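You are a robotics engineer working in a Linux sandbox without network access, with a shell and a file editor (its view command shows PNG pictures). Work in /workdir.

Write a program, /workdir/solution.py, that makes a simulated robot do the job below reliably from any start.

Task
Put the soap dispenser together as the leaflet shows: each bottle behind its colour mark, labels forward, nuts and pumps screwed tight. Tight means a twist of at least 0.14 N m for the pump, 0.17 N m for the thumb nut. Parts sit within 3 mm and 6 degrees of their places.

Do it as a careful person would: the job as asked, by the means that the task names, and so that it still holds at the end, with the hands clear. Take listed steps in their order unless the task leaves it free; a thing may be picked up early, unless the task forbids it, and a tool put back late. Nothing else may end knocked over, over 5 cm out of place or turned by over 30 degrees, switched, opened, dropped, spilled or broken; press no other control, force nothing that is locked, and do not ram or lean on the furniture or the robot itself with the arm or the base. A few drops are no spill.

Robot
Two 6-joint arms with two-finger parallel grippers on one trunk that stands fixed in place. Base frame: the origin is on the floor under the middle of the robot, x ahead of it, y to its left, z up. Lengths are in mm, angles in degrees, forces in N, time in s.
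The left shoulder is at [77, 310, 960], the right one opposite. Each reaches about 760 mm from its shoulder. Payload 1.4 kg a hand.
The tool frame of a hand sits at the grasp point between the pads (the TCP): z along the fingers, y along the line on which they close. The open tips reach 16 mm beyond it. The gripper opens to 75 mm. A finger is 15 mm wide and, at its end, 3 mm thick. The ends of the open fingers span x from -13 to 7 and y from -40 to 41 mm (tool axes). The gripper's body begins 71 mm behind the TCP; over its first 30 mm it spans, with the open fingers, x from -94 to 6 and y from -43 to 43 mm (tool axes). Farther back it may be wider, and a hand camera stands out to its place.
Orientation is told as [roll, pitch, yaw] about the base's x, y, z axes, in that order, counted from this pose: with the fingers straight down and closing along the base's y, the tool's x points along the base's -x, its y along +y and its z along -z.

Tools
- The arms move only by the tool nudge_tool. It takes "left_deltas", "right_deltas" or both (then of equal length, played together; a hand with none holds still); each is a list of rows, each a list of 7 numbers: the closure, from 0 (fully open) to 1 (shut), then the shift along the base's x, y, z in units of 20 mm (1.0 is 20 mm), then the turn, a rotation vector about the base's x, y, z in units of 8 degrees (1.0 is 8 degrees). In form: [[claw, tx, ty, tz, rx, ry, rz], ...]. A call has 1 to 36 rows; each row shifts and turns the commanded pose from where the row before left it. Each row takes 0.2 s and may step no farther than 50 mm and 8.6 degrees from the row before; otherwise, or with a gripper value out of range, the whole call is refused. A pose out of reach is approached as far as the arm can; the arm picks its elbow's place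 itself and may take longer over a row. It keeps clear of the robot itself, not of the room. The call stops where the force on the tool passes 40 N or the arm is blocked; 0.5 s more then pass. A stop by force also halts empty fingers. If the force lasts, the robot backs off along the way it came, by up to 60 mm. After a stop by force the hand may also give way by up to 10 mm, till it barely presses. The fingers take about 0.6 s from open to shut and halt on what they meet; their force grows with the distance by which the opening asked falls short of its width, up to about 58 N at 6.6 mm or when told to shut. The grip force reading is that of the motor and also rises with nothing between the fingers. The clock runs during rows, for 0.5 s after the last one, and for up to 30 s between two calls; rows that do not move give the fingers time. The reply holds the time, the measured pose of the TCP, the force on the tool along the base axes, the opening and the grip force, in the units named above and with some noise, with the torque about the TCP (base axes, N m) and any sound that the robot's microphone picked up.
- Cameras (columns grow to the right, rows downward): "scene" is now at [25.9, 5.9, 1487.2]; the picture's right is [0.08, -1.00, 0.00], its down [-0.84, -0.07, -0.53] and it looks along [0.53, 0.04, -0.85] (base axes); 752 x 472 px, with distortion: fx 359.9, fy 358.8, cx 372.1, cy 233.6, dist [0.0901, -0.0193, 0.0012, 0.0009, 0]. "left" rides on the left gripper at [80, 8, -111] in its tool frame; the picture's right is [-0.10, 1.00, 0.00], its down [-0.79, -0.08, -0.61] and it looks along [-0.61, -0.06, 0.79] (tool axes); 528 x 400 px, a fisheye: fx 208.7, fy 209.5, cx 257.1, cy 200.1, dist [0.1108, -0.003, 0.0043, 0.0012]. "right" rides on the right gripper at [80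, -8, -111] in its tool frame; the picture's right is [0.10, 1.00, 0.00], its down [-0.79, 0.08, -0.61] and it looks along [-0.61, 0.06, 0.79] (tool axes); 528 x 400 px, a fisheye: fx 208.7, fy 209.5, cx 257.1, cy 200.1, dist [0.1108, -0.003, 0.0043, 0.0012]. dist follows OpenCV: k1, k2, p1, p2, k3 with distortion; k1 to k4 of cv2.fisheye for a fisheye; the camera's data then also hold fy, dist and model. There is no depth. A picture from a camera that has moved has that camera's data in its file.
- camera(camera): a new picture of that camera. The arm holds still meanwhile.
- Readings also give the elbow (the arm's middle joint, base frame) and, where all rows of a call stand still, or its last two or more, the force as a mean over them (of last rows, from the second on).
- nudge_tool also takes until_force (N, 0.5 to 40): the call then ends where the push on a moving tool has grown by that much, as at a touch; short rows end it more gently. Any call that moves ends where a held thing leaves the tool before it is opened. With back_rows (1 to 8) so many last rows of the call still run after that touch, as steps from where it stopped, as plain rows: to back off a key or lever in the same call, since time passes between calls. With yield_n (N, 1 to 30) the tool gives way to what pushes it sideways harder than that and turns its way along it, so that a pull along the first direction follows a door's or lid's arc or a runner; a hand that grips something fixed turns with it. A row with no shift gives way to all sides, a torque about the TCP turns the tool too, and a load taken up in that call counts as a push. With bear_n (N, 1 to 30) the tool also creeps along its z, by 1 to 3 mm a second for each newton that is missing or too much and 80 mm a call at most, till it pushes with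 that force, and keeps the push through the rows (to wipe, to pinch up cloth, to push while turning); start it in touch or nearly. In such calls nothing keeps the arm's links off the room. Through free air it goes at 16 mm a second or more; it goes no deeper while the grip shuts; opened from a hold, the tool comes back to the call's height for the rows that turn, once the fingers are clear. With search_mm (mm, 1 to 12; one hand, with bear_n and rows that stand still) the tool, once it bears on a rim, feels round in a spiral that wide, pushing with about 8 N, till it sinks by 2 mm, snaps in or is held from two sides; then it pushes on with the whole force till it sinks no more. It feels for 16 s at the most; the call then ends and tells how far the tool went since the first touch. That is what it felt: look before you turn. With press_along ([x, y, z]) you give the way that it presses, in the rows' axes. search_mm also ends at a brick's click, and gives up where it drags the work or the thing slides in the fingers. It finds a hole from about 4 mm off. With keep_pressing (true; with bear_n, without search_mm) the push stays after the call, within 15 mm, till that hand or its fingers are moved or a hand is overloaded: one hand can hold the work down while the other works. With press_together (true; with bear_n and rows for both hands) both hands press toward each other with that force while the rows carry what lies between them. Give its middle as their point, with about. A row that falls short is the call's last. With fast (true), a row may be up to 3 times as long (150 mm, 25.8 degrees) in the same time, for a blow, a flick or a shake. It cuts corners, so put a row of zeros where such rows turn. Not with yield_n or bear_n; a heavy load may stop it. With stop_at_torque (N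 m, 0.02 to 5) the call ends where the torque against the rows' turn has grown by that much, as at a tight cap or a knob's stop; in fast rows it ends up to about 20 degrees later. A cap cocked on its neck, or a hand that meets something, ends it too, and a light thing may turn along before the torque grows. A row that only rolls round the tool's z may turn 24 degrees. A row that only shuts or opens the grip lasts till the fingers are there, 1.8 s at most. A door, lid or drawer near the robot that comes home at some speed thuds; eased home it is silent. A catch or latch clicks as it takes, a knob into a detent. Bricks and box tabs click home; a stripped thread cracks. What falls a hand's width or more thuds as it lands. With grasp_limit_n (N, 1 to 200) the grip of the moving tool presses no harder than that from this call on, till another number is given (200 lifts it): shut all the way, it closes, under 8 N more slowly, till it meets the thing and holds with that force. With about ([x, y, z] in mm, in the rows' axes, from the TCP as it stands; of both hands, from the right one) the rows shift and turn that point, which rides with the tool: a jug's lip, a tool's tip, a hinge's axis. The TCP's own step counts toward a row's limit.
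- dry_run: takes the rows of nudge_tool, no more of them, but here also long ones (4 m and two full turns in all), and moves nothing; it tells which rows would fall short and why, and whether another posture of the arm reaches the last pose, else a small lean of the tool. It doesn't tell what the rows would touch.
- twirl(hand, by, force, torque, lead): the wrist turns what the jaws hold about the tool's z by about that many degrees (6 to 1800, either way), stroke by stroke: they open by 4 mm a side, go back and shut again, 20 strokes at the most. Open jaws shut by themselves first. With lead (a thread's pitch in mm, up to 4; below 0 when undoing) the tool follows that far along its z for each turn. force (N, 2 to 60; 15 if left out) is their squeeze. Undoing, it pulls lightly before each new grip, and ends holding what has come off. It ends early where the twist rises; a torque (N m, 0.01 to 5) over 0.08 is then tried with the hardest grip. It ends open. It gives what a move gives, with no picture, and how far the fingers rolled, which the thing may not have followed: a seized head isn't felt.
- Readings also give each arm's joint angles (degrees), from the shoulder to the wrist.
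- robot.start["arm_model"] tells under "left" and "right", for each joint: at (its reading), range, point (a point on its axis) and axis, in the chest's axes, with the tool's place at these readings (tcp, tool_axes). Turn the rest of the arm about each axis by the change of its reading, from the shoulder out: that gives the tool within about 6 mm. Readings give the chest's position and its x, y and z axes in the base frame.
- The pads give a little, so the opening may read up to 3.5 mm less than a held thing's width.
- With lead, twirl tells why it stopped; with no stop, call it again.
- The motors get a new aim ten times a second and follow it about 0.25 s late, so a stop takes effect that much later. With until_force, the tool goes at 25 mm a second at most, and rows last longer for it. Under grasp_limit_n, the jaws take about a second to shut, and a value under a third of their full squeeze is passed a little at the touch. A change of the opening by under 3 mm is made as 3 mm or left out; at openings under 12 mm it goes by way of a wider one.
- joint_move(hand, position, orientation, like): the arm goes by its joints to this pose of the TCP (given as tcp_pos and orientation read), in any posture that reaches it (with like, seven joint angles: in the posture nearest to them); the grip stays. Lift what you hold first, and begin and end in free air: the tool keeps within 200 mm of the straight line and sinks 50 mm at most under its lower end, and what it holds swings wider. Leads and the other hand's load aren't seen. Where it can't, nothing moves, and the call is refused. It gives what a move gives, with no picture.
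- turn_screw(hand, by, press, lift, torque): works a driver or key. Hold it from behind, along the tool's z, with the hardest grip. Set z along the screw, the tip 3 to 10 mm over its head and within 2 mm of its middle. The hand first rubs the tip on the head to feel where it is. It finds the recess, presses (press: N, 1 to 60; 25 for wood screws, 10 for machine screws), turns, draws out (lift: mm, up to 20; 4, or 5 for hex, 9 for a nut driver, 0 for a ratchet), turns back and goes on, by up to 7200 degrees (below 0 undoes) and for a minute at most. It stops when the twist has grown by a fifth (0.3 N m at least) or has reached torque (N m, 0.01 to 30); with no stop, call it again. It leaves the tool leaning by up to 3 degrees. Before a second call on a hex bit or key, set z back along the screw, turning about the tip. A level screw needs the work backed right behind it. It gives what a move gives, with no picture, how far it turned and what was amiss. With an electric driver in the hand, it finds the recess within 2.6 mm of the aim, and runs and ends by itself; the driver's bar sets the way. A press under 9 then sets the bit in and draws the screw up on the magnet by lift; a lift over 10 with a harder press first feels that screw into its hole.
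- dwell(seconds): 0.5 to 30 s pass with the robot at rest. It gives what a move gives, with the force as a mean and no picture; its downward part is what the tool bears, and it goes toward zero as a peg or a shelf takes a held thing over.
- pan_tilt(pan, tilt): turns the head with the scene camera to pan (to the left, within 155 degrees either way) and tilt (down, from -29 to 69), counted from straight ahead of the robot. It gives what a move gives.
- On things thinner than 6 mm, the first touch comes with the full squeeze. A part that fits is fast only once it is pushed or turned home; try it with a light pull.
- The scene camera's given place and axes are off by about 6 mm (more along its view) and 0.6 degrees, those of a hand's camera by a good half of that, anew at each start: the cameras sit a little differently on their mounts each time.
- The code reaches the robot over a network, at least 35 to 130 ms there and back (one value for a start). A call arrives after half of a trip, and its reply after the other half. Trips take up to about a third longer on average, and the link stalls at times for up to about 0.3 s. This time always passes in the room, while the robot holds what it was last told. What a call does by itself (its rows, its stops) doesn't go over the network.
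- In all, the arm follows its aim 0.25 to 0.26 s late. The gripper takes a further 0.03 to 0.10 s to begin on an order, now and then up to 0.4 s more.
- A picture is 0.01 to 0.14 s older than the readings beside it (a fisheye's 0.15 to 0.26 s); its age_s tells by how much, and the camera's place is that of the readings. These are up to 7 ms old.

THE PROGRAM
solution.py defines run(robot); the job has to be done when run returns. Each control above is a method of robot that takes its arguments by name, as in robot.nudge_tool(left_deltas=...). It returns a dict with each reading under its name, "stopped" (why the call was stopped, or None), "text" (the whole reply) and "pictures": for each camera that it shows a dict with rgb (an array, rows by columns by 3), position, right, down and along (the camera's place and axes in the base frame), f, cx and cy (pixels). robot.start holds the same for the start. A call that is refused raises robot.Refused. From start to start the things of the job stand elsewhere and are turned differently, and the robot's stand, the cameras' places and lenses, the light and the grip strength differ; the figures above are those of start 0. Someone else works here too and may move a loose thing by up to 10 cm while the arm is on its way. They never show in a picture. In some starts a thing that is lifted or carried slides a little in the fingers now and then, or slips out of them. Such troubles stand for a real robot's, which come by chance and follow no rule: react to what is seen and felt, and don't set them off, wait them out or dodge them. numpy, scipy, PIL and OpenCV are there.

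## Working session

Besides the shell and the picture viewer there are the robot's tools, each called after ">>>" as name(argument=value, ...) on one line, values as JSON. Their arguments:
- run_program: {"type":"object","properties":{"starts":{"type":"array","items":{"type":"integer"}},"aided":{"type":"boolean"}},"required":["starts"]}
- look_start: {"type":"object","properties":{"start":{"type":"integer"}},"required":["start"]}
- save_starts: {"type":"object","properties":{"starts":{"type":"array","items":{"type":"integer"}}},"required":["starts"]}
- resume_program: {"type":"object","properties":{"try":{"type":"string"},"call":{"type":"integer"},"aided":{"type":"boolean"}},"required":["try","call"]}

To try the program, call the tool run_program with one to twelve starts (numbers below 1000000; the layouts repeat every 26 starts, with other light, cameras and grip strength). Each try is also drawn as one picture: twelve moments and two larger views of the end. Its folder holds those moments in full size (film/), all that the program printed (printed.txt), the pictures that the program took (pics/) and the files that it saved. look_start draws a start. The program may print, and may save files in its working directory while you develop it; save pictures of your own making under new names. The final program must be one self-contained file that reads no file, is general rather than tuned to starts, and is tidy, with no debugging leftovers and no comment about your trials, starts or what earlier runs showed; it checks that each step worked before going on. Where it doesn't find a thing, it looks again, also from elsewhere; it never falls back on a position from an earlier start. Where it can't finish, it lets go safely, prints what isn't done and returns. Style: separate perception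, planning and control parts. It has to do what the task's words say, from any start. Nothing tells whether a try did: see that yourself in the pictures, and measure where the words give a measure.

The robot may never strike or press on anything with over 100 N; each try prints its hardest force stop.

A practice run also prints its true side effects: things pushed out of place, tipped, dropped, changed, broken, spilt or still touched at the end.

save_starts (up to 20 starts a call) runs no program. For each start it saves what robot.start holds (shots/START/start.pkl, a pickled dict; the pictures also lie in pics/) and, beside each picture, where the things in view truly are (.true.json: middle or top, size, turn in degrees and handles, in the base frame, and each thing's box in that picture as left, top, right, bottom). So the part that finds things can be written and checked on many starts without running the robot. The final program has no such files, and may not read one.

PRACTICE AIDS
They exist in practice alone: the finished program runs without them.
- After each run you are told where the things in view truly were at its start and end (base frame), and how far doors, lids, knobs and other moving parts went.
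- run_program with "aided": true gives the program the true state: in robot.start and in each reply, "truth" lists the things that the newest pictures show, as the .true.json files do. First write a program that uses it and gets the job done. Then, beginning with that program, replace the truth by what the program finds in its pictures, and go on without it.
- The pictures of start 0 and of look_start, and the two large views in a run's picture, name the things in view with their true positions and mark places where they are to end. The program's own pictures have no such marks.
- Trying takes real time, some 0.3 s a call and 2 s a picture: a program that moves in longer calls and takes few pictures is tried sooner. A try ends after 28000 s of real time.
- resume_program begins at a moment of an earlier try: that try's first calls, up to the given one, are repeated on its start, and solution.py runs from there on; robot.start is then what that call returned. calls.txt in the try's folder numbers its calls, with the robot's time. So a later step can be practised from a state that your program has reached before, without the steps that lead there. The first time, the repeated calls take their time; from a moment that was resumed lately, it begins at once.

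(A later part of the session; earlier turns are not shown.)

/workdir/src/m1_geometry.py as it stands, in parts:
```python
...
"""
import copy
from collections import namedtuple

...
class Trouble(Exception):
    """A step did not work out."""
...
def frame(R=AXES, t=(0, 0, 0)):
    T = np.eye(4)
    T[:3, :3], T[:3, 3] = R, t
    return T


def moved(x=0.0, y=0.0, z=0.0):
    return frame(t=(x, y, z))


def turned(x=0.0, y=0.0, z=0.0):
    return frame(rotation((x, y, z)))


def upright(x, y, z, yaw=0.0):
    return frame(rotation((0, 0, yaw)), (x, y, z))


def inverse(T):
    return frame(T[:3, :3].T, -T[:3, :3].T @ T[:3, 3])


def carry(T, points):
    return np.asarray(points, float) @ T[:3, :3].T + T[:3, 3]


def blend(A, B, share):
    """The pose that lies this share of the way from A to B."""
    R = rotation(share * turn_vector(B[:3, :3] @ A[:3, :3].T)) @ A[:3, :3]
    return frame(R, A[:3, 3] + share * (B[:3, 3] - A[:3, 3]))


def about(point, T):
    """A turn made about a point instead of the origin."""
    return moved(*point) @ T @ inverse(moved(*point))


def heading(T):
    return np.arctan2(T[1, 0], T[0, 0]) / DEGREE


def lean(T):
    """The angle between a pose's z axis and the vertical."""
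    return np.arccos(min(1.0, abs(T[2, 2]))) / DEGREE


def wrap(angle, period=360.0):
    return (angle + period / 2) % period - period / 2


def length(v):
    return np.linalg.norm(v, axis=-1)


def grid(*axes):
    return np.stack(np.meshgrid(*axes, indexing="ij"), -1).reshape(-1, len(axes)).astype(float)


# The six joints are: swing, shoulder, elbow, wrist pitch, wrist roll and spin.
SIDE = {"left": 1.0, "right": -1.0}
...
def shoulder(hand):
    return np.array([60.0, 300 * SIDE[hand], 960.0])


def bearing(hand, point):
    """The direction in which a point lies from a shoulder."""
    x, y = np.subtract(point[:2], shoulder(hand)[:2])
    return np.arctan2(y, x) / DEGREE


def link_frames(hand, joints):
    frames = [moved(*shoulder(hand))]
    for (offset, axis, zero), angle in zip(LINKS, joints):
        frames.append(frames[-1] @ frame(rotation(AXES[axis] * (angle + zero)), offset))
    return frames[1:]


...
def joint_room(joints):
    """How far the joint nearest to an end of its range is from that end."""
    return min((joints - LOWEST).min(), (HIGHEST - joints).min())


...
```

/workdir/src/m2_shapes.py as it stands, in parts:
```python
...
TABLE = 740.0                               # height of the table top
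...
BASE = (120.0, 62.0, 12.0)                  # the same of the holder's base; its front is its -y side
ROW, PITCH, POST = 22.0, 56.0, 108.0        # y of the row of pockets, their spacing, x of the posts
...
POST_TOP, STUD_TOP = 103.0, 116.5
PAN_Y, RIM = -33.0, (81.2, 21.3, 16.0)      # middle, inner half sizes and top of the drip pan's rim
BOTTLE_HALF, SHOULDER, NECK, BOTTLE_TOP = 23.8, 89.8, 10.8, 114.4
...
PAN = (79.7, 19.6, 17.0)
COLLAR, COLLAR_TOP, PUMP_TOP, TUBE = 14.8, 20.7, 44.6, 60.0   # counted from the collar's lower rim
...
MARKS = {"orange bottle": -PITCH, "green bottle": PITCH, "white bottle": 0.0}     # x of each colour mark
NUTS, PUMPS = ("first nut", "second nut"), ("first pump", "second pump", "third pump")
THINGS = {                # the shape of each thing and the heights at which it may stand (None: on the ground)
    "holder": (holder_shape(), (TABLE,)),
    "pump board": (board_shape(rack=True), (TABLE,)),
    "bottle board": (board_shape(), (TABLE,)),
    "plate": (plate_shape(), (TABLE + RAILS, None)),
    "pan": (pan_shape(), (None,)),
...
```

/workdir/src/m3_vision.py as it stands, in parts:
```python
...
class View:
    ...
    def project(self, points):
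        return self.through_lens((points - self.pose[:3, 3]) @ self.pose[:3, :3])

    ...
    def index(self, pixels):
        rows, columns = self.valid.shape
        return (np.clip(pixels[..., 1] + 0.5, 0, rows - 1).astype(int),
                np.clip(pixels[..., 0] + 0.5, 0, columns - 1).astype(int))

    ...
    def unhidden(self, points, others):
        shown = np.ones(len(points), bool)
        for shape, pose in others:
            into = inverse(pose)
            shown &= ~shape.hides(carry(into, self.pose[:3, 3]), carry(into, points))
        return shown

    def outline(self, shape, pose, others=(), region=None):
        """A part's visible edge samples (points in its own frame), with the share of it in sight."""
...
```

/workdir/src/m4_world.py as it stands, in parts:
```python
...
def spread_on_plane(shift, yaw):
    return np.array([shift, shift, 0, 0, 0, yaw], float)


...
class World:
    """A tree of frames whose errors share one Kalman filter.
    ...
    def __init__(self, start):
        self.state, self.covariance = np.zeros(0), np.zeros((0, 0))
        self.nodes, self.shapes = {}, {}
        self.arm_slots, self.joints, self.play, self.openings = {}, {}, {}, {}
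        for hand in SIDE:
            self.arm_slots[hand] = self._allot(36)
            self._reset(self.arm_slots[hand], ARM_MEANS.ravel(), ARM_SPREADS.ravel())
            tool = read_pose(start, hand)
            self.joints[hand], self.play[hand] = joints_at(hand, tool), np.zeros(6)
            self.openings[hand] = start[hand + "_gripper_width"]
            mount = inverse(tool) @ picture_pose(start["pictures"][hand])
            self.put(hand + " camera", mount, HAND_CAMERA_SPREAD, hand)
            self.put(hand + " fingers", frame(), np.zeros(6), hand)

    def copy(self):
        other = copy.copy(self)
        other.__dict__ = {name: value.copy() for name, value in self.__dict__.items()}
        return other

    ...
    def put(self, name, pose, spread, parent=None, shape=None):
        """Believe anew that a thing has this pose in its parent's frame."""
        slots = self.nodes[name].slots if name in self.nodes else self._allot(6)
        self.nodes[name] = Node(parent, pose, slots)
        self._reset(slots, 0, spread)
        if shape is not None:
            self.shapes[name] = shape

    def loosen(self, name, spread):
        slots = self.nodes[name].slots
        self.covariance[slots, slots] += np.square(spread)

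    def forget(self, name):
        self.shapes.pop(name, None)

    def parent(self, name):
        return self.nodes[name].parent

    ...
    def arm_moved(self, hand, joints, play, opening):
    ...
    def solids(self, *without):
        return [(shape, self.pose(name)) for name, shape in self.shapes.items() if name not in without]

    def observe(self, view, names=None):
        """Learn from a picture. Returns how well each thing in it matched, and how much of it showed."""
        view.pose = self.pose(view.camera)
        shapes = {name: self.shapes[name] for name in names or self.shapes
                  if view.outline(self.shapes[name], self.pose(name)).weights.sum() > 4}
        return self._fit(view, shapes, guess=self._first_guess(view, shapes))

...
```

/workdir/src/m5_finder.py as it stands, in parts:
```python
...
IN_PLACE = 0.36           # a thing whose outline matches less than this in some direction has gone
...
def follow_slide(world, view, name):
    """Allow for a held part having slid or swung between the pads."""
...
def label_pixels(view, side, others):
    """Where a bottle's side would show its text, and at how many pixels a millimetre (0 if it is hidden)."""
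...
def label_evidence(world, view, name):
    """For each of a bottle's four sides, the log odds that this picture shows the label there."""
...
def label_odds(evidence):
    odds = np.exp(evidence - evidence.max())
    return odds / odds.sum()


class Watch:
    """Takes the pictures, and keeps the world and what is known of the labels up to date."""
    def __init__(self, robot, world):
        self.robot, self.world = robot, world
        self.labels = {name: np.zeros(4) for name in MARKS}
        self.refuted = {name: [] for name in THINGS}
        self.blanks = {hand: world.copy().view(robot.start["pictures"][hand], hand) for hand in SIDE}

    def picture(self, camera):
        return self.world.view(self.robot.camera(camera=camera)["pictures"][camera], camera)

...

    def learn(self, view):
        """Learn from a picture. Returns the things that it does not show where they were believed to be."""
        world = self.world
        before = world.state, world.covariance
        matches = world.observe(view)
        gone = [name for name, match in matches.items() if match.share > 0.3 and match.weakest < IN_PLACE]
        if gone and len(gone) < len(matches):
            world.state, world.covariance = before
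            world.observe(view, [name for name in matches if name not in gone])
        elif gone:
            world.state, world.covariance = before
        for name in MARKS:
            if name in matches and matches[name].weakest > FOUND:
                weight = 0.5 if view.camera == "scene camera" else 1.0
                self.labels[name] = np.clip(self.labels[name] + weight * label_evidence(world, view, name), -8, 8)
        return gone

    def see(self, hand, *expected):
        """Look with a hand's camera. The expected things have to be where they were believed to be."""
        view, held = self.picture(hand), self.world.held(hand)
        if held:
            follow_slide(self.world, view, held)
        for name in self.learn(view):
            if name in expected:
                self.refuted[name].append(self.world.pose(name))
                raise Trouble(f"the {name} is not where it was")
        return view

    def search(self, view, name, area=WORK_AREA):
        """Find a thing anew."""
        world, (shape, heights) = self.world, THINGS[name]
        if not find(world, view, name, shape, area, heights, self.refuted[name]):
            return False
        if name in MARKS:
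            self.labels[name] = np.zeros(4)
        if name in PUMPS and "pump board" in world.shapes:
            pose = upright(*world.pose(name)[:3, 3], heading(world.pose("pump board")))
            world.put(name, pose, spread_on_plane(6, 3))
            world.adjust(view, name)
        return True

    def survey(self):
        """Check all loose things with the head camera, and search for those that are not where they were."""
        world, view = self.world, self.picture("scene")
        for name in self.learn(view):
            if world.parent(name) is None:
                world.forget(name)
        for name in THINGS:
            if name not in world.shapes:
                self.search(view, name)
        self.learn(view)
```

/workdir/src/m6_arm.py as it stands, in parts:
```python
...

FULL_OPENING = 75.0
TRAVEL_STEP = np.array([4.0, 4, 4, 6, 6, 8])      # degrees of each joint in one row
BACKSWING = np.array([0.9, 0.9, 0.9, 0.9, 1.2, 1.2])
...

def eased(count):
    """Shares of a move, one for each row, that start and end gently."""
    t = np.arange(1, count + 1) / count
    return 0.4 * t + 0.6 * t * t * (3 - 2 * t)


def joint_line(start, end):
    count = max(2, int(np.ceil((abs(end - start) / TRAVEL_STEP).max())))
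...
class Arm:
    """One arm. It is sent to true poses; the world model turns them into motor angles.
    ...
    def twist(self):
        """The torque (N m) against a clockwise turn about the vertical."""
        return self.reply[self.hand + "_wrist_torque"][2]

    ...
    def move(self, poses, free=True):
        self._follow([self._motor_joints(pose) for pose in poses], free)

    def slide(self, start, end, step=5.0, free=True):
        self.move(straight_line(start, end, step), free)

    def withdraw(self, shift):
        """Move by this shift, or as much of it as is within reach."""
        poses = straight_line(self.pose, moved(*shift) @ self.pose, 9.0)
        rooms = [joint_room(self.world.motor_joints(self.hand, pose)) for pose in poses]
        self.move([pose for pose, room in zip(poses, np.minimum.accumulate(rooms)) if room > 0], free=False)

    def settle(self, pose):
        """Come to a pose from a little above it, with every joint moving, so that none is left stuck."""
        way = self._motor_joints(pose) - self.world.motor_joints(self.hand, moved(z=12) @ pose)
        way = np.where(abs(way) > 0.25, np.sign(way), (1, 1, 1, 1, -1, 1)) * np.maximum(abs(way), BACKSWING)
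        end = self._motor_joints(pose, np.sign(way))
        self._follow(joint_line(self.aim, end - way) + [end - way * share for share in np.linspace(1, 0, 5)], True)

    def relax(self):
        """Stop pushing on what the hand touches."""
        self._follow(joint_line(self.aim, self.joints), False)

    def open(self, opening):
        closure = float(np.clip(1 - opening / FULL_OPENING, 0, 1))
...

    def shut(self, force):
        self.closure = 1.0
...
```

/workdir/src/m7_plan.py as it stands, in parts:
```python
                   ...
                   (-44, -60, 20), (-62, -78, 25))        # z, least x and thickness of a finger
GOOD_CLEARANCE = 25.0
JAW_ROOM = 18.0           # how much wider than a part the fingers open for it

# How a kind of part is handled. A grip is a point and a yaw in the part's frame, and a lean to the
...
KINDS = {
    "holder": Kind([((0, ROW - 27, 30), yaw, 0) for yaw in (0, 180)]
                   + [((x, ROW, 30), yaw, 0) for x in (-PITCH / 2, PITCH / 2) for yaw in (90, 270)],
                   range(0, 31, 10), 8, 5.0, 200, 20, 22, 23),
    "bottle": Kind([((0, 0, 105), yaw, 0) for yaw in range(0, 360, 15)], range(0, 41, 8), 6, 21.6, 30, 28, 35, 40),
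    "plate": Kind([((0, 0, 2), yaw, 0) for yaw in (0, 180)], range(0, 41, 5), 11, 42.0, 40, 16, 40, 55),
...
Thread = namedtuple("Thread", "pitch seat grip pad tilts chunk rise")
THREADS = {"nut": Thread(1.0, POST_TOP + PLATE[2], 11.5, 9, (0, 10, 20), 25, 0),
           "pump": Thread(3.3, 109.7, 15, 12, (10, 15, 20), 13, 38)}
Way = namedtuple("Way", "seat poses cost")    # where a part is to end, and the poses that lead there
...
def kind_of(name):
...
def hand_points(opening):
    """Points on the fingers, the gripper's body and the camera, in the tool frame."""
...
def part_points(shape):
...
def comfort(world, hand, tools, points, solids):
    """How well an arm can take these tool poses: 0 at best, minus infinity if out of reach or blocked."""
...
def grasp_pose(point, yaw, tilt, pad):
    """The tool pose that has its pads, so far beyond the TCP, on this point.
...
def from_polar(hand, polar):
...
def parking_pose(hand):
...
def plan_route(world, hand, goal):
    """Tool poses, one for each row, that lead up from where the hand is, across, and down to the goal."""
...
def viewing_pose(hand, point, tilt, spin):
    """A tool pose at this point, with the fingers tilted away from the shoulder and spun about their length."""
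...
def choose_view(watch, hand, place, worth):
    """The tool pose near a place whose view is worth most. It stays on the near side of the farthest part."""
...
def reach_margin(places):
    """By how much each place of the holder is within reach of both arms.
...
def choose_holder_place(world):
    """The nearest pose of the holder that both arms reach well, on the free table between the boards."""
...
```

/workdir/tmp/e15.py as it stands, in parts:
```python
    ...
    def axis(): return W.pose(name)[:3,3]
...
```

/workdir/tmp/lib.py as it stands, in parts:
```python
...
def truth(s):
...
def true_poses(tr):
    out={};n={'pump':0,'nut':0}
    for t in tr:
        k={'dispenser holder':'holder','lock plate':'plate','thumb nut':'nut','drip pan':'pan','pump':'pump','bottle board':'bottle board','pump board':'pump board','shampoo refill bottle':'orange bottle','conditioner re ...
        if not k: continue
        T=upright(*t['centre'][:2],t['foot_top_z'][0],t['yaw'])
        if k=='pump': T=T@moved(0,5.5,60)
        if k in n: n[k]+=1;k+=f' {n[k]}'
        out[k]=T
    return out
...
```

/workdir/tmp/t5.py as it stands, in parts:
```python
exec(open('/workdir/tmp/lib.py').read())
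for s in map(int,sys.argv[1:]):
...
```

```bash
cd /workdir; python3 - <<'E'
import os
def sub(f,a,b):
    s=open(f).read();assert s.count(a)==1,(f,a,s.count(a));open(f,'w').write(s.replace(a,b))
os.rename('src/m6_arm.py','src/m7_arm.py');os.rename('src/m7_plan.py','src/m6_plan.py');os.remove('src/m8_job.py')
E0='''def eased(count):
    """Shares of a move, one for each row, that start and end gently."""
    t = np.arange(1, count + 1) / count
    return 0.4 * t + 0.6 * t * t * (3 - 2 * t)


'''
sub('src/m7_arm.py',E0,'')
sub('src/m1_geometry.py','# The six joints are',E0+'# The six joints are')
sub('src/m7_arm.py','FULL_OPENING = 75.0\n','')
sub('src/m6_plan.py','GOOD_CLEARANCE = 25.0\n','GOOD_CLEARANCE = 25.0\nFULL_OPENING = 75.0\n')
sub('src/m6_plan.py','(0, 10, 20), 25, 0)','(0, 10, 20), 18, 0)')
s=open('src/m5_finder.py').read()
i=s.index('    def learn(self, view):');j=s.index('    def search(self, view')
s=s[:i]+'''    def learn(self, view):
        """Learn from a picture. Returns the things that it confirms, and those that have gone from their places."""
        world = self.world
        before = world.state, world.covariance
        matches = world.observe(view)
        gone = [name for name, match in matches.items() if match.share > 0.3 and match.weakest < IN_PLACE]
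        if gone:
            world.state, world.covariance = before
            world.observe(view, gone)
        confirmed = [name for name, match in matches.items() if match.share > 0.15 and match.weakest > 0.45]
        for name in MARKS.keys() & confirmed:
            weight = 0.5 if view.camera == "scene camera" else 1.0
            self.labels[name] = np.clip(self.labels[name] + weight * label_evidence(world, view, name), -8, 8)
        return confirmed, gone

    def see(self, hand, *expected):
        """Look with a hand's camera. The expected things must not have gone. Returns the things confirmed."""
        view, held = self.picture(hand), self.world.held(hand)
        if held:
            follow_slide(self.world, view, held)
        confirmed, gone = self.learn(view)
        for name in expected:
            if name in gone:
                if self.world.parent(name) is None:
                    self.suspects.add(name)
                    self.refuted[name].append(self.world.pose(name))
                raise Trouble(f"the {name} is not where it was")
        return confirmed

'''+s[j:]
i=s.index('    def survey(self):')
s=s[:i]+'''    def survey(self):
        """Check everything with the head camera, and search for the things that are not where they were."""
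        world, view = self.world, self.picture("scene")
        gone = self.suspects.union(self.learn(view)[1])
        for name in gone:
            if world.parent(name) not in gone:
                world.forget(name)
        self.suspects.clear()
        for name in THINGS:
            if name not in world.shapes:
                self.search(view, name)
        self.learn(view)


'''
s=s.replace('''        self.refuted = {name: [] for name in THINGS}
''','''        self.refuted, self.suspects = {name: [] for name in THINGS}, set()
''')
open('src/m5_finder.py','w').write(s)
sub('src/m4_world.py','def observe(self, view, names=None):','def observe(self, view, without=()):')
sub('src/m4_world.py','''        shapes = {name: self.shapes[name] for name in names or self.shapes
                  if view.outline(self.shapes[name], self.pose(name)).weights.sum() > 4}''','''        shapes = {name: shape for name, shape in self.shapes.items()
                  if name not in without and view.outline(shape, self.pose(name)).weights.sum() > 4}''')
E
cat > src/m8_hands.py <<'E'
# ==================================================================================================
# Control: handling parts under the hand cameras
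# ==================================================================================================

PADS = np.array([[0, -15, 8], [0, 15, 8]])        # points of the tool by which it is lined up
SWAY = (0.5, 0.2, 0.5, 0.5, 1.0, 0.5)             # how far a held part may settle in the grip unseen
SEATED = (1.0, 1.0, 1.5, 1.5, 1.5, 1.5)           # how far a part that was let go may be off
TIGHT = 0.25              # N m over the twist of free running: well above what either part needs

# A part goes in from a hover, where it is lined up so closely (mm). Each step then lowers it to a
# depth, and it has to get below a height to count as having gone in. All are counted from its seat.
Feed = namedtuple("Feed", "hover within steps")


def circling(pose, middle, radius):
    """Poses that go twice round a small circle about a pose while they rock about the vertical."""
    angles = np.linspace(0, 4 * np.pi, 19)[1:]
    radii = radius * np.sqrt(abs(np.sin(angles / 4)))
    return [moved(r * np.cos(a), r * np.sin(a)) @ about(middle, turned(z=0.6 * r * np.sin(1.5 * a))) @ pose
            for a, r in zip(angles, radii)]


def steps_to(start, end):
    """Angles from just after the start to the end, close enough for one row each."""
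    return np.linspace(start, end, 2 + int(abs(end - start) / 7.5))[1:]


class Hands:
    """Both arms: travelling, lining up, taking, feeding in, screwing and letting go."""

    def __init__(self, robot, world, watch):
        self.world, self.watch = world, watch
        self.arms = {hand: Arm(robot, world, hand) for hand in SIDE}
        self.parked = set()
        self.sources = {}         # the parent and the pose from which each part was taken

    # ---- getting about

    def park(self, *hands):
        for hand in hands:
            if hand not in self.parked:
                self.arms[hand].move(plan_route(self.world, hand, parking_pose(hand)))
                self.parked.add(hand)

    def travel(self, hand, pose):
        self.park(*(other for other in SIDE if other != hand))
        route = plan_route(self.world, hand, pose)
        self.parked.discard(hand)
        self.arms[hand].move(route)

    def line_up(self, hand, name, goal, points, within, *expected):
        """Bring the tool, or the part in it, to a goal that may itself become better known."""
        world, arm = self.world, self.arms[hand]

        def miss():
            errors = carry(world.pose(name), points) - carry(goal(), points)
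            return max(length(errors[:, :2]).max(), abs(errors[:, 2]).max() / 2.5)

        for looks in range(6):
            for tries in range(5):
                if miss() < within * (0.8 + 0.1 * (tries + looks)):
                    break
                arm.settle(goal() @ world.pose(hand, name))
            self.watch.see(hand, *expected)
            if miss() < within * (1 + 0.15 * looks):
                return
        raise Trouble(f"the {hand} hand could not be lined up")

    # ---- taking and letting go

    def grips(self, hand, name):
        width = kind_of(name).width
        return max(0.4 * width, width - 5.5) < self.arms[hand].opening < width + 3

    def shut_on(self, hand, name, force):
        self.arms[hand].shut(force)
        if not self.grips(hand, name):
            raise Trouble(f"the fingers did not close on the {name}")

    def grip(self, name, plan):
        world, kind, hand, arm = self.world, kind_of(name), plan.hand, self.arms[plan.hand]

        def over(height):
            return moved(z=height) @ world.pose(name) @ plan.grasp

        arm.open(kind.width + JAW_ROOM)
        self.travel(hand, over(kind.above + 15))
        world.loosen(name, spread_on_plane(1.5, 1.5))
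        self.watch.see(hand, name)
        self.line_up(hand, hand, lambda: over(kind.above), PADS, 1.8, name)
        arm.slide(over(kind.above), over(0))
        self.shut_on(hand, name, kind.force)

    def take(self, name, plan):
        """Grip a part and lift it. The pads square it up; along them it stays as it was met."""
        world, hand, arm = self.world, plan.hand, self.arms[plan.hand]
        self.grip(name, plan)
        self.sources[name] = world.parent(name), world.pose(name, world.parent(name))
        along = (inverse(plan.grasp) @ world.pose(hand, name))[:3, 3] * (1, 0, 1)
        world.put(name, inverse(plan.square @ moved(*along)), (1.5, 1, 1.5, 2, 2, 2), hand)
        arm.slide(arm.pose, moved(z=kind_of(name).lift) @ arm.pose, free=False)
        self.check_load(hand, name)

    def check_load(self, hand, name, *expected):
        if not self.grips(hand, name):
            raise Trouble(f"the {name} slipped out")
        self.world.loosen(name, SWAY)
        self.watch.see(hand, name, *expected)

    def bring(self, hand, name, pose):
        """Carry a part to a pose near the holder, and look there."""
        self.travel(hand, pose @ self.world.pose(hand, name))
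        self.world.loosen("holder", spread_on_plane(0.7, 0.3))
        self.check_load(hand, name, "holder")

    def shift(self, hand, name, start, end, step=4.0):
        grip = self.world.pose(hand, name)
        self.arms[hand].slide(start @ grip, end @ grip, step, free=False)

    def let_go(self, hand, name, parent, pose, spread=SEATED):
        """Open the fingers, believe the part to have this pose on its parent, and draw back along its axis."""
        arm, up = self.arms[hand], self.world.pose(name)[:3, 2]
        arm.relax()
        arm.open(kind_of(name).release)
        self.world.put(name, pose, spread, parent)
        arm.withdraw(up * (kind_of(name).above + 17))

    def drag(self, plan):
        """Slide the holder by one of its walls, taking some of its weight off the table."""
        world, arm, kind = self.world, self.arms[plan.hand], KINDS["holder"]
        self.grip("holder", plan)
        grip, goal = world.pose(plan.hand, "holder"), plan.way.seat
        sent, aim = moved(z=kind.lift) @ world.pose("holder"), moved(z=kind.lift) @ goal
        arm.slide(arm.pose, sent @ grip, free=False)
        try:
            for _ in range(3):
                arm.slide(sent @ grip, aim @ grip, 6, free=False)
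                now, sent = arm.pose @ inverse(grip), aim
                shift, turn = np.clip(goal[:2, 3] - now[:2, 3], -12, 12), np.clip(wrap(heading(goal) - heading(now)), -5, 5)
                if length(shift) < 5 and abs(turn) < 3:
                    break
                aim = moved(*shift) @ aim @ turned(z=turn)
            arm.slide(sent @ grip, upright(*now[:2, 3], TABLE - 2, heading(now)) @ grip, free=False)
        finally:
            now = arm.pose @ inverse(grip)
            world.put("holder", upright(*now[:2, 3], TABLE, heading(now)), spread_on_plane(4, 3))
        self.let_go(plan.hand, "holder", None, world.pose("holder"), spread_on_plane(4, 3))
        self.watch.see(plan.hand, "holder")

    # ---- feeding parts in

    def feed(self, hand, name, seat, points, feed):
        """Lower a held part into its seat (a function, as the seat's pose keeps being learnt)."""
        def over(height):
            return moved(z=height) @ seat()

        def goes_in(depth, entered):
            for radius in (0, 2, 3.5):
                if radius:
                    tool = over(depth) @ self.world.pose(hand, name)
                    self.arms[hand].move(circling(tool, seat()[:3, 3], radius), free=False)
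                self.check_load(hand, name, "holder")
                if (carry(self.world.pose(name), points) - carry(seat(), points))[:, 2].max() < entered:
                    return True
            return False

        for _ in range(4):
            self.line_up(hand, name, lambda: over(feed.hover), points, feed.within, name, "holder")
            height = feed.hover
            for depth, entered in feed.steps:
                self.shift(hand, name, over(height), over(depth))
                height = depth
                if not goes_in(depth, entered):
                    break
            else:
                return
            self.shift(hand, name, over(height), over(feed.hover))
        raise Trouble(f"the {name} would not go in")

    def start_thread(self, hand, name, seat, depth, angle):
        """Turn a part that is pressed on its thread until it holds, and let go."""
        world, grip = self.world, self.world.pose(hand, name)
        self.arms[hand].move([moved(z=depth) @ seat @ turned(z=-turn) @ grip for turn in steps_to(0, angle)], free=False)
        pose = world.pose(name, "holder")
        self.let_go(hand, name, "holder", upright(*pose[:3, 3], heading(pose)), (1, 1, 1.5, 1, 1, 3))

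    # ---- screwing parts tight

    def tighten(self, name):
        """Screw a part down, stroke by stroke, until it resists with the twist that counts as tight."""
        world, kind, thread = self.world, kind_of(name), THREADS[name.split()[-1]]
        strokes = choose_strokes(world, name)
        hand, arm, hover = strokes.hand, self.arms[strokes.hand], max(thread.rise, kind.above)

        def around(yaw, rise=0.0):
            return grasp_pose(world.pose(name)[:3, 3] + (0, 0, thread.grip + rise), yaw, strokes.tilt, thread.pad)

        def first_yaw():
            """A nozzle has to lie in the gap between the fingers, with room for them to slip on."""
            if world.shapes[name].period == 1:
                return strokes.first
            off = wrap(strokes.first - heading(world.pose(name)) - 90 - 85, 180) + 85
            return strokes.first - max(0.0, off - 15)

        arm.open(kind.release)
        self.travel(hand, around(first_yaw(), hover + 5))
        self.watch.see(hand, name)
        force, free_twists, yaw, rise = 32.0, [0.08], None, hover
        for _ in range(int(16 / thread.pitch) + 6):
            start = first_yaw()
            if yaw is not None:
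                arm.move([around(turn, rise) for turn in steps_to(yaw, start)])
            if rise:
                self.line_up(hand, hand, lambda: around(start, rise), PADS, 2.2, name)
                arm.slide(around(start, rise), around(start), 6)
            self.shut_on(hand, name, force)
            yaw, twists = self.stroke(hand, name, around, start, strokes.last, free_twists)
            arm.open(kind.release)
            self.watch.see(hand, name)
            if self.height_over_seat(name) < 1.2 and (twists > TIGHT).sum() > 1:
                arm.withdraw((0, 0, hover + 8))
                return
            if (twists > TIGHT / 2).sum() > 1:
                if force > 50:
                    break
                force += 10
            rise = thread.rise
            if rise:
                arm.slide(around(yaw), around(yaw, rise), 8)
        raise Trouble(f"the {name} did not come tight")

    def height_over_seat(self, name):
        return self.world.pose(name, "holder")[2, 3] - THREADS[name.split()[-1]].seat

    def stroke(self, hand, name, around, start, last, free_twists):
        """Turn a gripped part clockwise, in small chunks near its seat. Returns the yaw reached and the twists met."""
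        world, arm, thread = self.world, self.arms[hand], THREADS[name.split()[-1]]
        descent = thread.pitch / 360
        free_run = (self.height_over_seat(name) - 0.7 - 0.4 * thread.pitch) / descent
        yaw, followed, twists = start, 0.0, np.zeros(0)
        while yaw > last + 2 and (twists > TIGHT).sum() < 2:
            free = free_run - (start - yaw) > 2 * thread.chunk
            chunk = min(90.0, free_run - (start - yaw)) if free else thread.chunk / (1 + 0.7 * (twists > TIGHT).any())
            end = max(last, yaw - chunk)
            arm.move([around(turn, (turn - start) * descent - 1) for turn in steps_to(yaw, end)], free=False)
            twists = np.append(twists, arm.twist - np.median(free_twists))
            if free and twists[-1] < TIGHT:
                free_twists.append(arm.twist)
            followed += (yaw - end) * (twists[-1] < TIGHT)
            yaw = end
        if twists[-1] > TIGHT / 2:
            arm.relax()
        pose = moved(z=-followed * descent) @ world.pose(name, "holder") @ turned(z=-followed)
        world.put(name, pose, (0.5, 0.5, 0.3 * thread.pitch, 0.3, 0.3, 6), "holder")
        return yaw, twists

    # ---- getting out of trouble

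    def put_back(self, hand, name):
        """Return a held part to where it was taken from."""
        world, kind, (parent, pose) = self.world, kind_of(name), self.sources[name]

        def over(height):
            return moved(z=height) @ world.pose(parent) @ pose

        if world.pose(name)[2, 3] < world.pose("holder")[2, 3] + 125 + kind.lift:
            self.arms[hand].withdraw((0, 0, kind.lift))
        self.travel(hand, over(kind.lift) @ world.pose(hand, name))
        self.line_up(hand, name, lambda: over(kind.lift), part_points(world.shapes[name]), 3)
        self.shift(hand, name, over(kind.lift), over(-2))
        self.let_go(hand, name, parent, pose, spread_on_plane(3, 3))

    def set_down(self, hand, name):
        """Lower a held part until it touches something, and let go."""
        arm = self.arms[hand]
        goal = arm.pose
        while arm.pose[2, 3] - goal[2, 3] < 9 and goal[2, 3] > TABLE:
            goal = moved(z=-8) @ goal
            arm.move([goal], free=False)
        self.let_go(hand, name, None, self.world.pose(name))
        self.watch.suspects.add(name)

    def clear(self):
        """Whatever the hands were doing, leave them empty and parked."""
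        world = self.world
        for hand, arm in self.arms.items():
            name = world.held(hand)
            for release in (self.put_back, self.set_down):
                if name and world.held(hand) and self.grips(hand, name):
                    with contextlib.suppress(Trouble):
                        release(hand, name)
            if world.held(hand):
                world.put(name, world.pose(name), SEATED)
                world.forget(name)
            if arm.closure == 1:
                arm.relax()
                arm.open(arm.opening + 16)
            if hand not in self.parked:
                arm.withdraw((0, 0, 50))
        self.park(*SIDE)


E
cat > src/m9_job.py <<'E'
# ==================================================================================================
# Planning: the job
# ==================================================================================================

TRIES = 5                 # at each step
HEAD_PANS, HEAD_TILT = (12, -12, 34), 58
SURE = 0.975              # the odds at which a label's side counts as known
NECK_TOP = BASE[2] + BOTTLE_TOP - THREADS["pump"].seat        # over a pump's seat

BOTTLE_FEED = Feed(35, 1.5, ((16, 23), (-2, 5)))
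PLATE_FEED = Feed(28, 1.2, ((15, 21.5), (-1, 9)))
NUT_FEED = Feed(13, 0.7, ((-1, 8.4),))
TUBE_FEED = Feed(NECK_TOP + TUBE + 8, 2.5, ((NECK_TOP + TUBE - 16, NECK_TOP + TUBE - 6),))
COLLAR_FEED = Feed(NECK_TOP + 4, 1.0, ((-2, 11),))
NUT_START, PUMP_START = 60.0, 35.0                # turns that make a thread hold
PAN_LEAN, PAN_PITCH = 16.0, 2.5


def tipped_pan(end, pitch, along=0.0, forward=0.0, up=0.0):
    """The pan in the holder's frame, tipped onto the front corner at one end and shifted toward that corner."""
    tipped = about((end * PAN[0], -PAN[1], 0), turned(x=PAN_LEAN) @ turned(y=end * pitch))
    return moved(end * along, PAN_Y - forward, BASE[2] + up) @ tipped


class Job:
    """The leaflet's steps. Each one first looks at how far it has got, so it can be tried again."""

    def __init__(self, robot):
        self.robot, self.world = robot, World(robot.start)
        self.watch = Watch(robot, self.world)
        self.hands = Hands(robot, self.world, self.watch)

    def steps(self):
        """What to do, by which method, and with which arguments."""
        return [("find the parts", self.get_acquainted), ("stand the holder within reach", self.stand_holder),
                *((f"put the {name} in", self.fit_bottle, name) for name in ("green bottle", "white bottle", "orange bottle")),
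                ("put the lock plate on", self.fit_plate),
                *((f"screw the {name} on", self.fit_nut, name) for name in NUTS),
                *((f"screw the {name} on", self.fit_pump, name) for name in PUMPS),
                ("put the drip pan in", self.fit_pan), ("check the dispenser", self.check)]

    def run(self):
        steps = self.steps()
        while steps and self.attempt(*steps[0]):
            steps.pop(0)
        print("Not done: " + "; ".join(step[0] for step in steps) if steps else "The dispenser is put together.")

    def attempt(self, what, method, *arguments):
        for tries in range(TRIES):
            try:
                if tries:
                    self.hands.clear()
                    self.watch.survey()
                method(*arguments)
                return True
            except (Trouble, self.robot.Refused) as trouble:
                print(f"Could not {what}: {trouble}.")
        with contextlib.suppress(Trouble, self.robot.Refused):
            self.hands.clear()
        return False

    # ---- looking

    def look_from(self, hand, place, worth):
        """Go to the view that is worth most. Returns whether there was one."""
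        tool = choose_view(self.watch, hand, place, worth)
        if tool is not None:
            self.hands.travel(hand, tool)
            self.hands.arms[hand].open(FULL_OPENING)
        return tool is not None

    def locate(self, *names):
        """Search for those of these things whose place is not known, with the head and then with the hands."""
        world = self.world
        for pan in HEAD_PANS:
            if not world.shapes.keys() >= set(names):
                self.hands.park(*SIDE)
                self.robot.pan_tilt(pan=pan, tilt=HEAD_TILT)
                self.watch.survey()
        for name in names:
            if name not in world.shapes and not (world.shapes and self.search_by_hand(name)):
                raise Trouble(f"the {name} is nowhere to be seen")

    def search_by_hand(self, name):
        world = self.world
        places = [world.pose(other)[:3, 3] for other in (name, "holder", "pump board", "bottle board") if other in world.nodes]
        for place in places:
            hand = nearest_hand(place)
            unseen = grid(place[0] + np.arange(-120, 121, 20), place[1] + np.arange(-120, 121, 20), [TABLE + 15])

            def shown(view):
                return (view.free[view.index(view.project(unseen))] > 0) & view.unhidden(unseen, world.solids())

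            for _ in range(2):
                if len(unseen) > 20 and self.look_from(hand, place, lambda view: shown(view).sum()):
                    view = self.watch.picture(hand)
                    self.watch.learn(view)
                    if self.watch.search(view, name, (place[:2] - 140, place[:2] + 140)):
                        return True
                    unseen = unseen[~shown(view)]
        return False

    def get_acquainted(self):
        """Find the parts, then let each hand look at those on its side, which calibrates its arm."""
        self.locate("holder")
        places = [pose[:3, 3] for _, pose in self.world.solids()]
        for hand in ("right", "left"):
            middle = np.mean([place for place in places if nearest_hand(place) == hand] or places, 0)
            radius = np.clip(length(middle[:2] - shoulder(hand)[:2]) - 50, 280, 390)
            point, good = from_polar(hand, (radius, bearing(hand, middle), 950, 0, 0, 0))[:3, 3], 0
            for spin in (-45, 45, 0, -80, 80):
                if good < 2:
                    self.hands.travel(hand, viewing_pose(hand, point, 10, spin))
                    good += len(self.watch.see(hand)) > 1
            if good < 2:
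                raise Trouble(f"the {hand} camera does not show the parts")

    def read_label(self, name):
        """The side of a bottle that bears its label. Looks from as many places as that takes."""
        world, labels = self.world, self.watch.labels

        def worth(view):
            odds, total = label_odds(labels[name]), 0.0
            for k in np.flatnonzero(odds > 0.01):
                sharpness = label_pixels(view, world.pose(name) @ turned(z=90 * k), others)[1]
                total += odds[k] * np.clip(sharpness - 0.22, 0, 0.4)
            return total and total * view.outline(world.shapes[name], world.pose(name)).share

        for _ in range(6):
            place, others = world.pose(name)[:3, 3], world.solids(name)
            if label_odds(labels[name]).max() > SURE or not self.look_from(nearest_hand(place), place, worth):
                break
            self.watch.see(nearest_hand(place), name)
        return int(labels[name].argmax())

    def inspect(self, hand, name):
        """Look at a part once more, from a side that differs from where the hand's camera is now."""
        world, pose = self.world, self.world.pose(name)
        before, others = world.pose(hand + " camera")[:3, 3] - pose[:3, 3], world.solids(name)

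        def worth(view):
            sight = view.pose[:3, 3] - pose[:3, 3]
            apart = length(np.cross(sight, before)) / length(sight) / length(before)
            return apart * view.outline(world.shapes[name], pose, others).share / length(sight)

        if self.look_from(hand, pose[:3, 3], worth):
            self.watch.see(hand, name)

    def sits(self, name, seat, across=2.7, up=1.5, tilt=3.0):
        """Whether a part is on the holder, close to a seat that is given in the holder's frame."""
        if name not in self.world.shapes or self.world.parent(name) != "holder":
            return False
        off, period = inverse(seat) @ self.world.pose(name, "holder"), self.world.shapes[name].period
        turn = wrap(heading(off), 360 if name in MARKS else period)
        return length(off[:2, 3]) < across and abs(off[2, 3]) < up and lean(off) < tilt and abs(turn) < 5.5

    def rest(self, name, seat):
        """Having seen that a part sits, believe that it lies flat at its seat's height."""
        pose = self.world.pose(name, "holder")
        self.world.put(name, upright(*pose[:2, 3], seat[2, 3], heading(pose)), spread_on_plane(0.5, 0.5), "holder")

    # ---- the steps

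    def stand_holder(self):
        world = self.world
        for _ in range(3):
            self.locate("holder")
            pose, goal = world.pose("holder"), choose_holder_place(world)
            now, then = reach_margin(np.array([(*T[:2, 3], heading(T)) for T in (pose, goal)]))
            if now > 3 or then < now + 10:
                return
            self.hands.drag(choose_grasp(world, "holder", [Way(goal, [blend(pose, goal, s) for s in (0.5, 1)], 0)]))

    def ways_to(self, seat, heights, cost=0.0):
        """The way straight down to a seat that is given in the holder's frame."""
        return Way(seat, [moved(z=z) @ self.world.pose("holder") @ seat for z in heights], cost)

    def bottle_ways(self, name, side):
        """Into the pocket from its front or back. A wrong turn is a stopgap, to be put right by a second grasp."""
        ways = []
        for k in range(4):
            seat = moved(MARKS[name], ROW, BASE[2]) @ turned(z=-90 * k)
            if k == side or not self.sits(name, seat):
                down = self.ways_to(seat, (BOTTLE_FEED.hover + 8, 0), 0 if k == side else 60 + 10 * ((k - side) % 2 == 0))
                ways += [down._replace(poses=[self.world.pose("holder") @ moved(0, y, BOTTLE_FEED.hover + 14) @ seat,
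                                              *down.poses]) for y in (-65, 65)]
        return sorted(ways, key=lambda way: way.cost)

    def fit_bottle(self, name):
        world, hands = self.world, self.hands
        self.locate("holder", name)
        for _ in range(4):
            side = self.read_label(name)
            seat = moved(MARKS[name], ROW, BASE[2]) @ turned(z=-90 * side)
            if self.sits(name, seat):
                self.rest(name, seat)
                return
            plan, in_pocket = choose_grasp(world, name, self.bottle_ways(name, side)), world.parent(name) == "holder"
            hand, entry = plan.hand, inverse(world.pose("holder")) @ plan.way.poses[0]
            hands.take(name, plan)
            if in_pocket:
                out = upright(*entry[:3, 3], heading(world.pose(name, "holder")))
                hands.shift(hand, name, world.pose(name), world.pose("holder") @ out, 8)
            hands.bring(hand, name, world.pose("holder") @ entry)
            if self.watch.labels[name].argmax() != side:
                raise Trouble("its label is on another side")
            hover = moved(z=BOTTLE_FEED.hover + 6) @ plan.way.seat
            hands.shift(hand, name, world.pose("holder") @ entry, world.pose("holder") @ hover, 8)
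            hands.feed(hand, name, lambda: world.pose("holder") @ plan.way.seat, grid([-20, 20], [-20, 20], [0]), BOTTLE_FEED)
            hands.let_go(hand, name, "holder", plan.way.seat)
            self.watch.see(hand, name)
        raise Trouble("it does not sit as it should")

    def fit_plate(self):
        world, hands, seat = self.world, self.hands, moved(0, ROW, POST_TOP)
        self.locate("holder", "plate")
        if not self.sits("plate", seat, tilt=1.5):
            plan = choose_grasp(world, "plate", [self.ways_to(seat @ turned(z=yaw), (45, 0)) for yaw in (0, 180)])
            hands.take("plate", plan)
            hands.bring(plan.hand, "plate", moved(z=45) @ world.pose("holder") @ plan.way.seat)
            hands.feed(plan.hand, "plate", lambda: world.pose("holder") @ plan.way.seat,
                       grid([-POST, POST], [0], [0]), PLATE_FEED)
            hands.let_go(plan.hand, "plate", "holder", moved(z=1) @ plan.way.seat, (1, 1, 2.5, 2, 1.5, 1))
            self.watch.see(plan.hand, "plate")
            if not self.sits("plate", seat, tilt=1.5):
                self.inspect(plan.hand, "plate")
            if not self.sits("plate", seat, tilt=1.5):
                raise Trouble("it does not lie on the posts")
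        self.rest("plate", seat)

    def is_threaded(self, name, axis, highest):
        """Whether a part stands on a thread whose seat is given in the holder's frame."""
        if name not in self.world.shapes or self.world.parent(name) != "holder":
            return False
        off = inverse(axis) @ self.world.pose(name, "holder")
        return length(off[:2, 3]) < 2.7 and -1.5 < off[2, 3] < highest and lean(off) < 5

    def screw_ways(self, seat, arrival, start):
        ways = [self.ways_to(seat @ turned(z=yaw), (arrival, 0)) for yaw in range(0, 360, 10)]
        return [way._replace(poses=[*way.poses, way.poses[-1] @ turned(z=-start)]) for way in ways]

    def fit_nut(self, name):
        world, hands = self.world, self.hands
        seat = moved(POST * (2 * NUTS.index(name) - 1), ROW, THREADS["nut"].seat)
        self.locate("holder", name)
        if not self.is_threaded(name, seat, 8.4):
            plan = choose_grasp(world, name, self.screw_ways(seat, 30, NUT_START))
            hands.take(name, plan)
            hands.bring(plan.hand, name, moved(z=30) @ world.pose("holder") @ plan.way.seat)
            hands.feed(plan.hand, name, lambda: world.pose("holder") @ plan.way.seat, np.zeros((1, 3)), NUT_FEED)
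            hands.start_thread(plan.hand, name, world.pose("holder") @ plan.way.seat, NUT_FEED.steps[-1][0], NUT_START)
            self.watch.see(plan.hand, name)
            if not self.is_threaded(name, seat, 8.4):
                raise Trouble("it did not take the thread")
        hands.tighten(name)
        self.rest(name, seat)

    def neck_seat(self, bottle, yaw=0.0):
        """Where a pump sits on a bottle, in the holder's frame."""
        return upright(*carry(self.world.pose(bottle, "holder"), (0, 0, SHOULDER))[:2], THREADS["pump"].seat, yaw)

    def fit_pump(self, name):
        """The pumps go on from the bottle farthest from their board, so the hand need not reach over one."""
        world, hands = self.world, self.hands
        self.locate("holder", name, *MARKS)
        bottle = next((bottle for bottle in MARKS if self.is_threaded(name, self.neck_seat(bottle), 11)), None)
        if bottle is None:
            bare = [bottle for bottle in MARKS
                    if not any(self.is_threaded(pump, self.neck_seat(bottle), 11) for pump in PUMPS)]
            bottle = max(bare, key=lambda bottle: length(world.pose(bottle)[:3, 3] - shoulder("right")))
            plan = choose_grasp(world, name, self.screw_ways(self.neck_seat(bottle), TUBE_FEED.hover + 6, PUMP_START))

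            def seat():
                return world.pose("holder") @ self.neck_seat(bottle, heading(plan.way.seat))

            hands.take(name, plan)
            hands.bring(plan.hand, name, moved(z=TUBE_FEED.hover + 6) @ seat())
            hands.feed(plan.hand, name, seat, np.array([(0, 0, -TUBE), (0, 0, 0)]), TUBE_FEED)
            hands.shift(plan.hand, name, moved(z=TUBE_FEED.steps[-1][0]) @ seat(), moved(z=COLLAR_FEED.hover + 4) @ seat(), 6)
            hands.feed(plan.hand, name, seat, np.zeros((1, 3)), COLLAR_FEED)
            hands.start_thread(plan.hand, name, seat(), COLLAR_FEED.steps[-1][0], PUMP_START)
            world.loosen(bottle, spread_on_plane(0.5, 1.5))
            self.watch.see(plan.hand, name)
            if not self.is_threaded(name, self.neck_seat(bottle), 11):
                raise Trouble("it did not take the thread")
        world.loosen(bottle, spread_on_plane(0.5, 1.5))
        hands.tighten(name)
        world.loosen(bottle, spread_on_plane(0.5, 1.5))

    def fit_pan(self):
        """The bottles leave room only for a leaning hand. So the pan is set on a corner and slid into the rim's."""
        world, hands, seat = self.world, self.hands, moved(0, PAN_Y, BASE[2])
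        self.locate("holder", "pan")
        if not self.sits("pan", seat, up=1.2, tilt=2.5):
            ways = [self.ways_to(tipped_pan(end, PAN_PITCH, -3, -2.5) @ turned(z=yaw), (45, 0))
                    for end in (-1, 1) for yaw in (0, 180)]
            ways = [way._replace(poses=[world.pose("holder") @ moved(0, -15, 45) @ way.seat, way.poses[1]]) for way in ways]
            plan = choose_grasp(world, "pan", ways)
            hand, landing = plan.hand, plan.way.seat
            end, flip = np.sign(landing[0, 2]), turned(z=180 * (landing[0, 0] < 0))
            hands.take("pan", plan)
            hands.bring(hand, "pan", world.pose("holder") @ moved(0, -15, 45) @ landing)
            hands.shift(hand, "pan", world.pose("pan"), world.pose("holder") @ moved(0, -2, 16) @ landing, 6)
            corner = carry(inverse(flip), [(end * PAN[0], -PAN[1], 0)])
            hands.feed(hand, "pan", lambda: world.pose("holder") @ landing, np.vstack([corner, corner * (-1, 1, 1)]),
                       Feed(11, 1.3, ((-3, 2.2),)))
            stops = [moved(z=-3) @ landing, tipped_pan(end, PAN_PITCH, 7, 6, -3) @ flip, tipped_pan(end, 0, 6, 5, -4) @ flip]
            for a, b in zip(stops, stops[1:]):
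                hands.shift(hand, "pan", world.pose("holder") @ a, world.pose("holder") @ b, 2)
            hands.check_load(hand, "pan")
            hands.let_go(hand, "pan", "holder", moved(z=1) @ seat @ flip, (2, 2, 2, 4, 1.5, 1))
            self.watch.see(hand, "pan")
            self.inspect(hand, "pan")
            if not self.sits("pan", seat, up=1.2, tilt=2.5):
                raise Trouble("it does not lie in its rim")

    def check(self):
        self.hands.park(*SIDE)
        gone = self.watch.learn(self.watch.picture("scene"))[1]
        amiss = [name for name in gone if not name.endswith("board")]
        if amiss:
            raise Trouble("the head camera does not show in place: " + ", ".join(amiss))


def run(robot):
    Job(robot).run()
E
python3 - <<'E'
def sub(f,a,b):
    s=open(f).read();assert s.count(a)==1,(f,a,s.count(a));open(f,'w').write(s.replace(a,b))
sub('/workdir/src/m1_geometry.py','import copy\n','import contextlib\nimport copy\n')
sub('/workdir/src/m1_geometry.py','def link_frames(','''def nearest_hand(point):
    return "left" if point[1] > 0 else "right"


def link_frames(''')
E
cat > tmp/fake.py <<'E'
exec(open('/workdir/tmp/lib.py').read())
# planning-only harness: perfect arm, no vision
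def truth_world(s):
    P=true_poses(truth(s));R={'pump 1':PUMPS[0],'pump 2':PUMPS[1],'pump 3':PUMPS[2],'nut 1':NUTS[0],'nut 2':NUTS[1]}
    return {R.get(k,k):T for k,T in P.items()}
class Fake:
    Refused=KeyError
    def __init__(s,n): s.start=pickle.load(open(f'/workdir/shots/{n}/start.pkl','rb'));s.t=0;s.pics=0
    def pan_tilt(s,**k): pass
LOG=[];R=None;CUR=[None]
def _send(self,commands,rest,play,**o):
    R.t+=.2*(len(commands)+rest)+.7
    self.reply=dict(self.reply);w=self.reply[self.hand+'_gripper_width']=kind_of(CUR[0]).width if self.closure==1 else 75*(1-self.closure)
    self.world.arm_moved(self.hand,self.aim.copy(),play,w)
    self.reply[self.hand+'_wrist_torque']=[0,0,.5 if CUR[0] and CUR[0].split()[-1] in THREADS and J.world.parent(CUR[0])=='holder' and J.hands.height_over_seat(CUR[0])<.9 else .05]
    LOW[0]=min(LOW[0],joint_room(self.aim))
Arm._send=_send;LOW=[99]
_shut=Hands.shut_on
def shut_on(s,h,n,f): CUR[0]=n;_shut(s,h,n,f)
Hands.shut_on=shut_on
_st=Hands.start_thread
def st(s,h,n,seat,d,a):
    _st(s,h,n,seat,d,a);T=s.world.pose(n,'holder');T[2,3]=THREADS[n.split()[-1]].seat+6.7;s.world.put(n,T,SEATED,'holder')
Hands.start_thread=st
_lg=Hands.let_go
def lg(s,h,n,p,T,sp=SEATED):
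    if n in('plate','pan'): T=moved(z=-1)@T
    _lg(s,h,n,p,T,sp)
Hands.let_go=lg
def see(s,h,*e): R.pics+=1;return [1,2]
Watch.see=see
def survey(s):
    if not s.world.shapes:
        for k,T in P.items(): s.world.put(k,T,spread_on_plane(3,2),None,THINGS[k][0])
        for k in MARKS: s.labels[k]=np.array([5,-5,-5,-5.])
Watch.survey=survey
Job.check=lambda s:s.hands.park(*SIDE)
_cg=choose_grasp
def choose_grasp(W,n,ways):
    t=time.time();p=_cg(W,n,ways);k=kind_of(n);tools=[moved(z=z)@W.pose(n)@p.grasp for z in (max(k.lift,k.above+15),0)];t2=[T@p.square for T in p.way.poses]
    LOG.append('%s:%s%d[%d,%d%s]%s'%(n[:2]+n.split()[-1][:2],p.hand[0],lean(p.grasp)+.5,comfort(W,p.hand,tools,hand_points(k.width+18),W.solids()),comfort(W,p.hand,t2,hand_points(k.release),W.solids(n)),' COST' if p.way.cost else '','%.0fs'%(time.time()-t) if time.time()-t>4 else ''));return p
_cs=choose_strokes
def choose_strokes(W,n):
    p=_cs(W,n);LOG.append('(%s%d %d)'%(p.hand[0],p.tilt,p.first-p.last));return p
TRIES=1
for s in map(int,sys.argv[1:]):
    R=Fake(s);P=truth_world(s);J=Job(R);LOG.clear();LOW[0]=99;t=time.time();J.run()
    print(s,'sim %d pics %d cpu %d room %.1f'%(R.t,R.pics,time.time()-t,LOW[0]),*LOG,flush=True)
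E
export OMP_NUM_THREADS=1; python3 tmp/fake.py 3 0
```

```text
The dispenser is put together.
3 sim 1322 pics 146 cpu 34 room 2.1 hoho:l0[0,0] grbo:l0[0,0] whbo:l0[0,0] orbo:l0[0,0] plpl:l0[0,0] finu:r0[0,0] (l0 245) senu:l40[-2,-2] (l0 240) fipu:r30[0,0] (l10 230) sepu:r25[0,0] (l10 230) thpu:r20[0,0] (l10 230) papa:l0[0,-10]
The dispenser is put together.
0 sim 1314 pics 146 cpu 22 room 2.8 hoho:l0[0,0] grbo:l0[0,0] whbo:l0[0,0] orbo:l16[0,0] plpl:r20[0,0] finu:r40[-2,-2] (l0 240) senu:r0[0,0] (r0 240) fipu:r30[0,0] (l10 230) sepu:r25[0,0] (l10 230) thpu:r20[0,0] (l10 230) papa:l0[0,-10]
```

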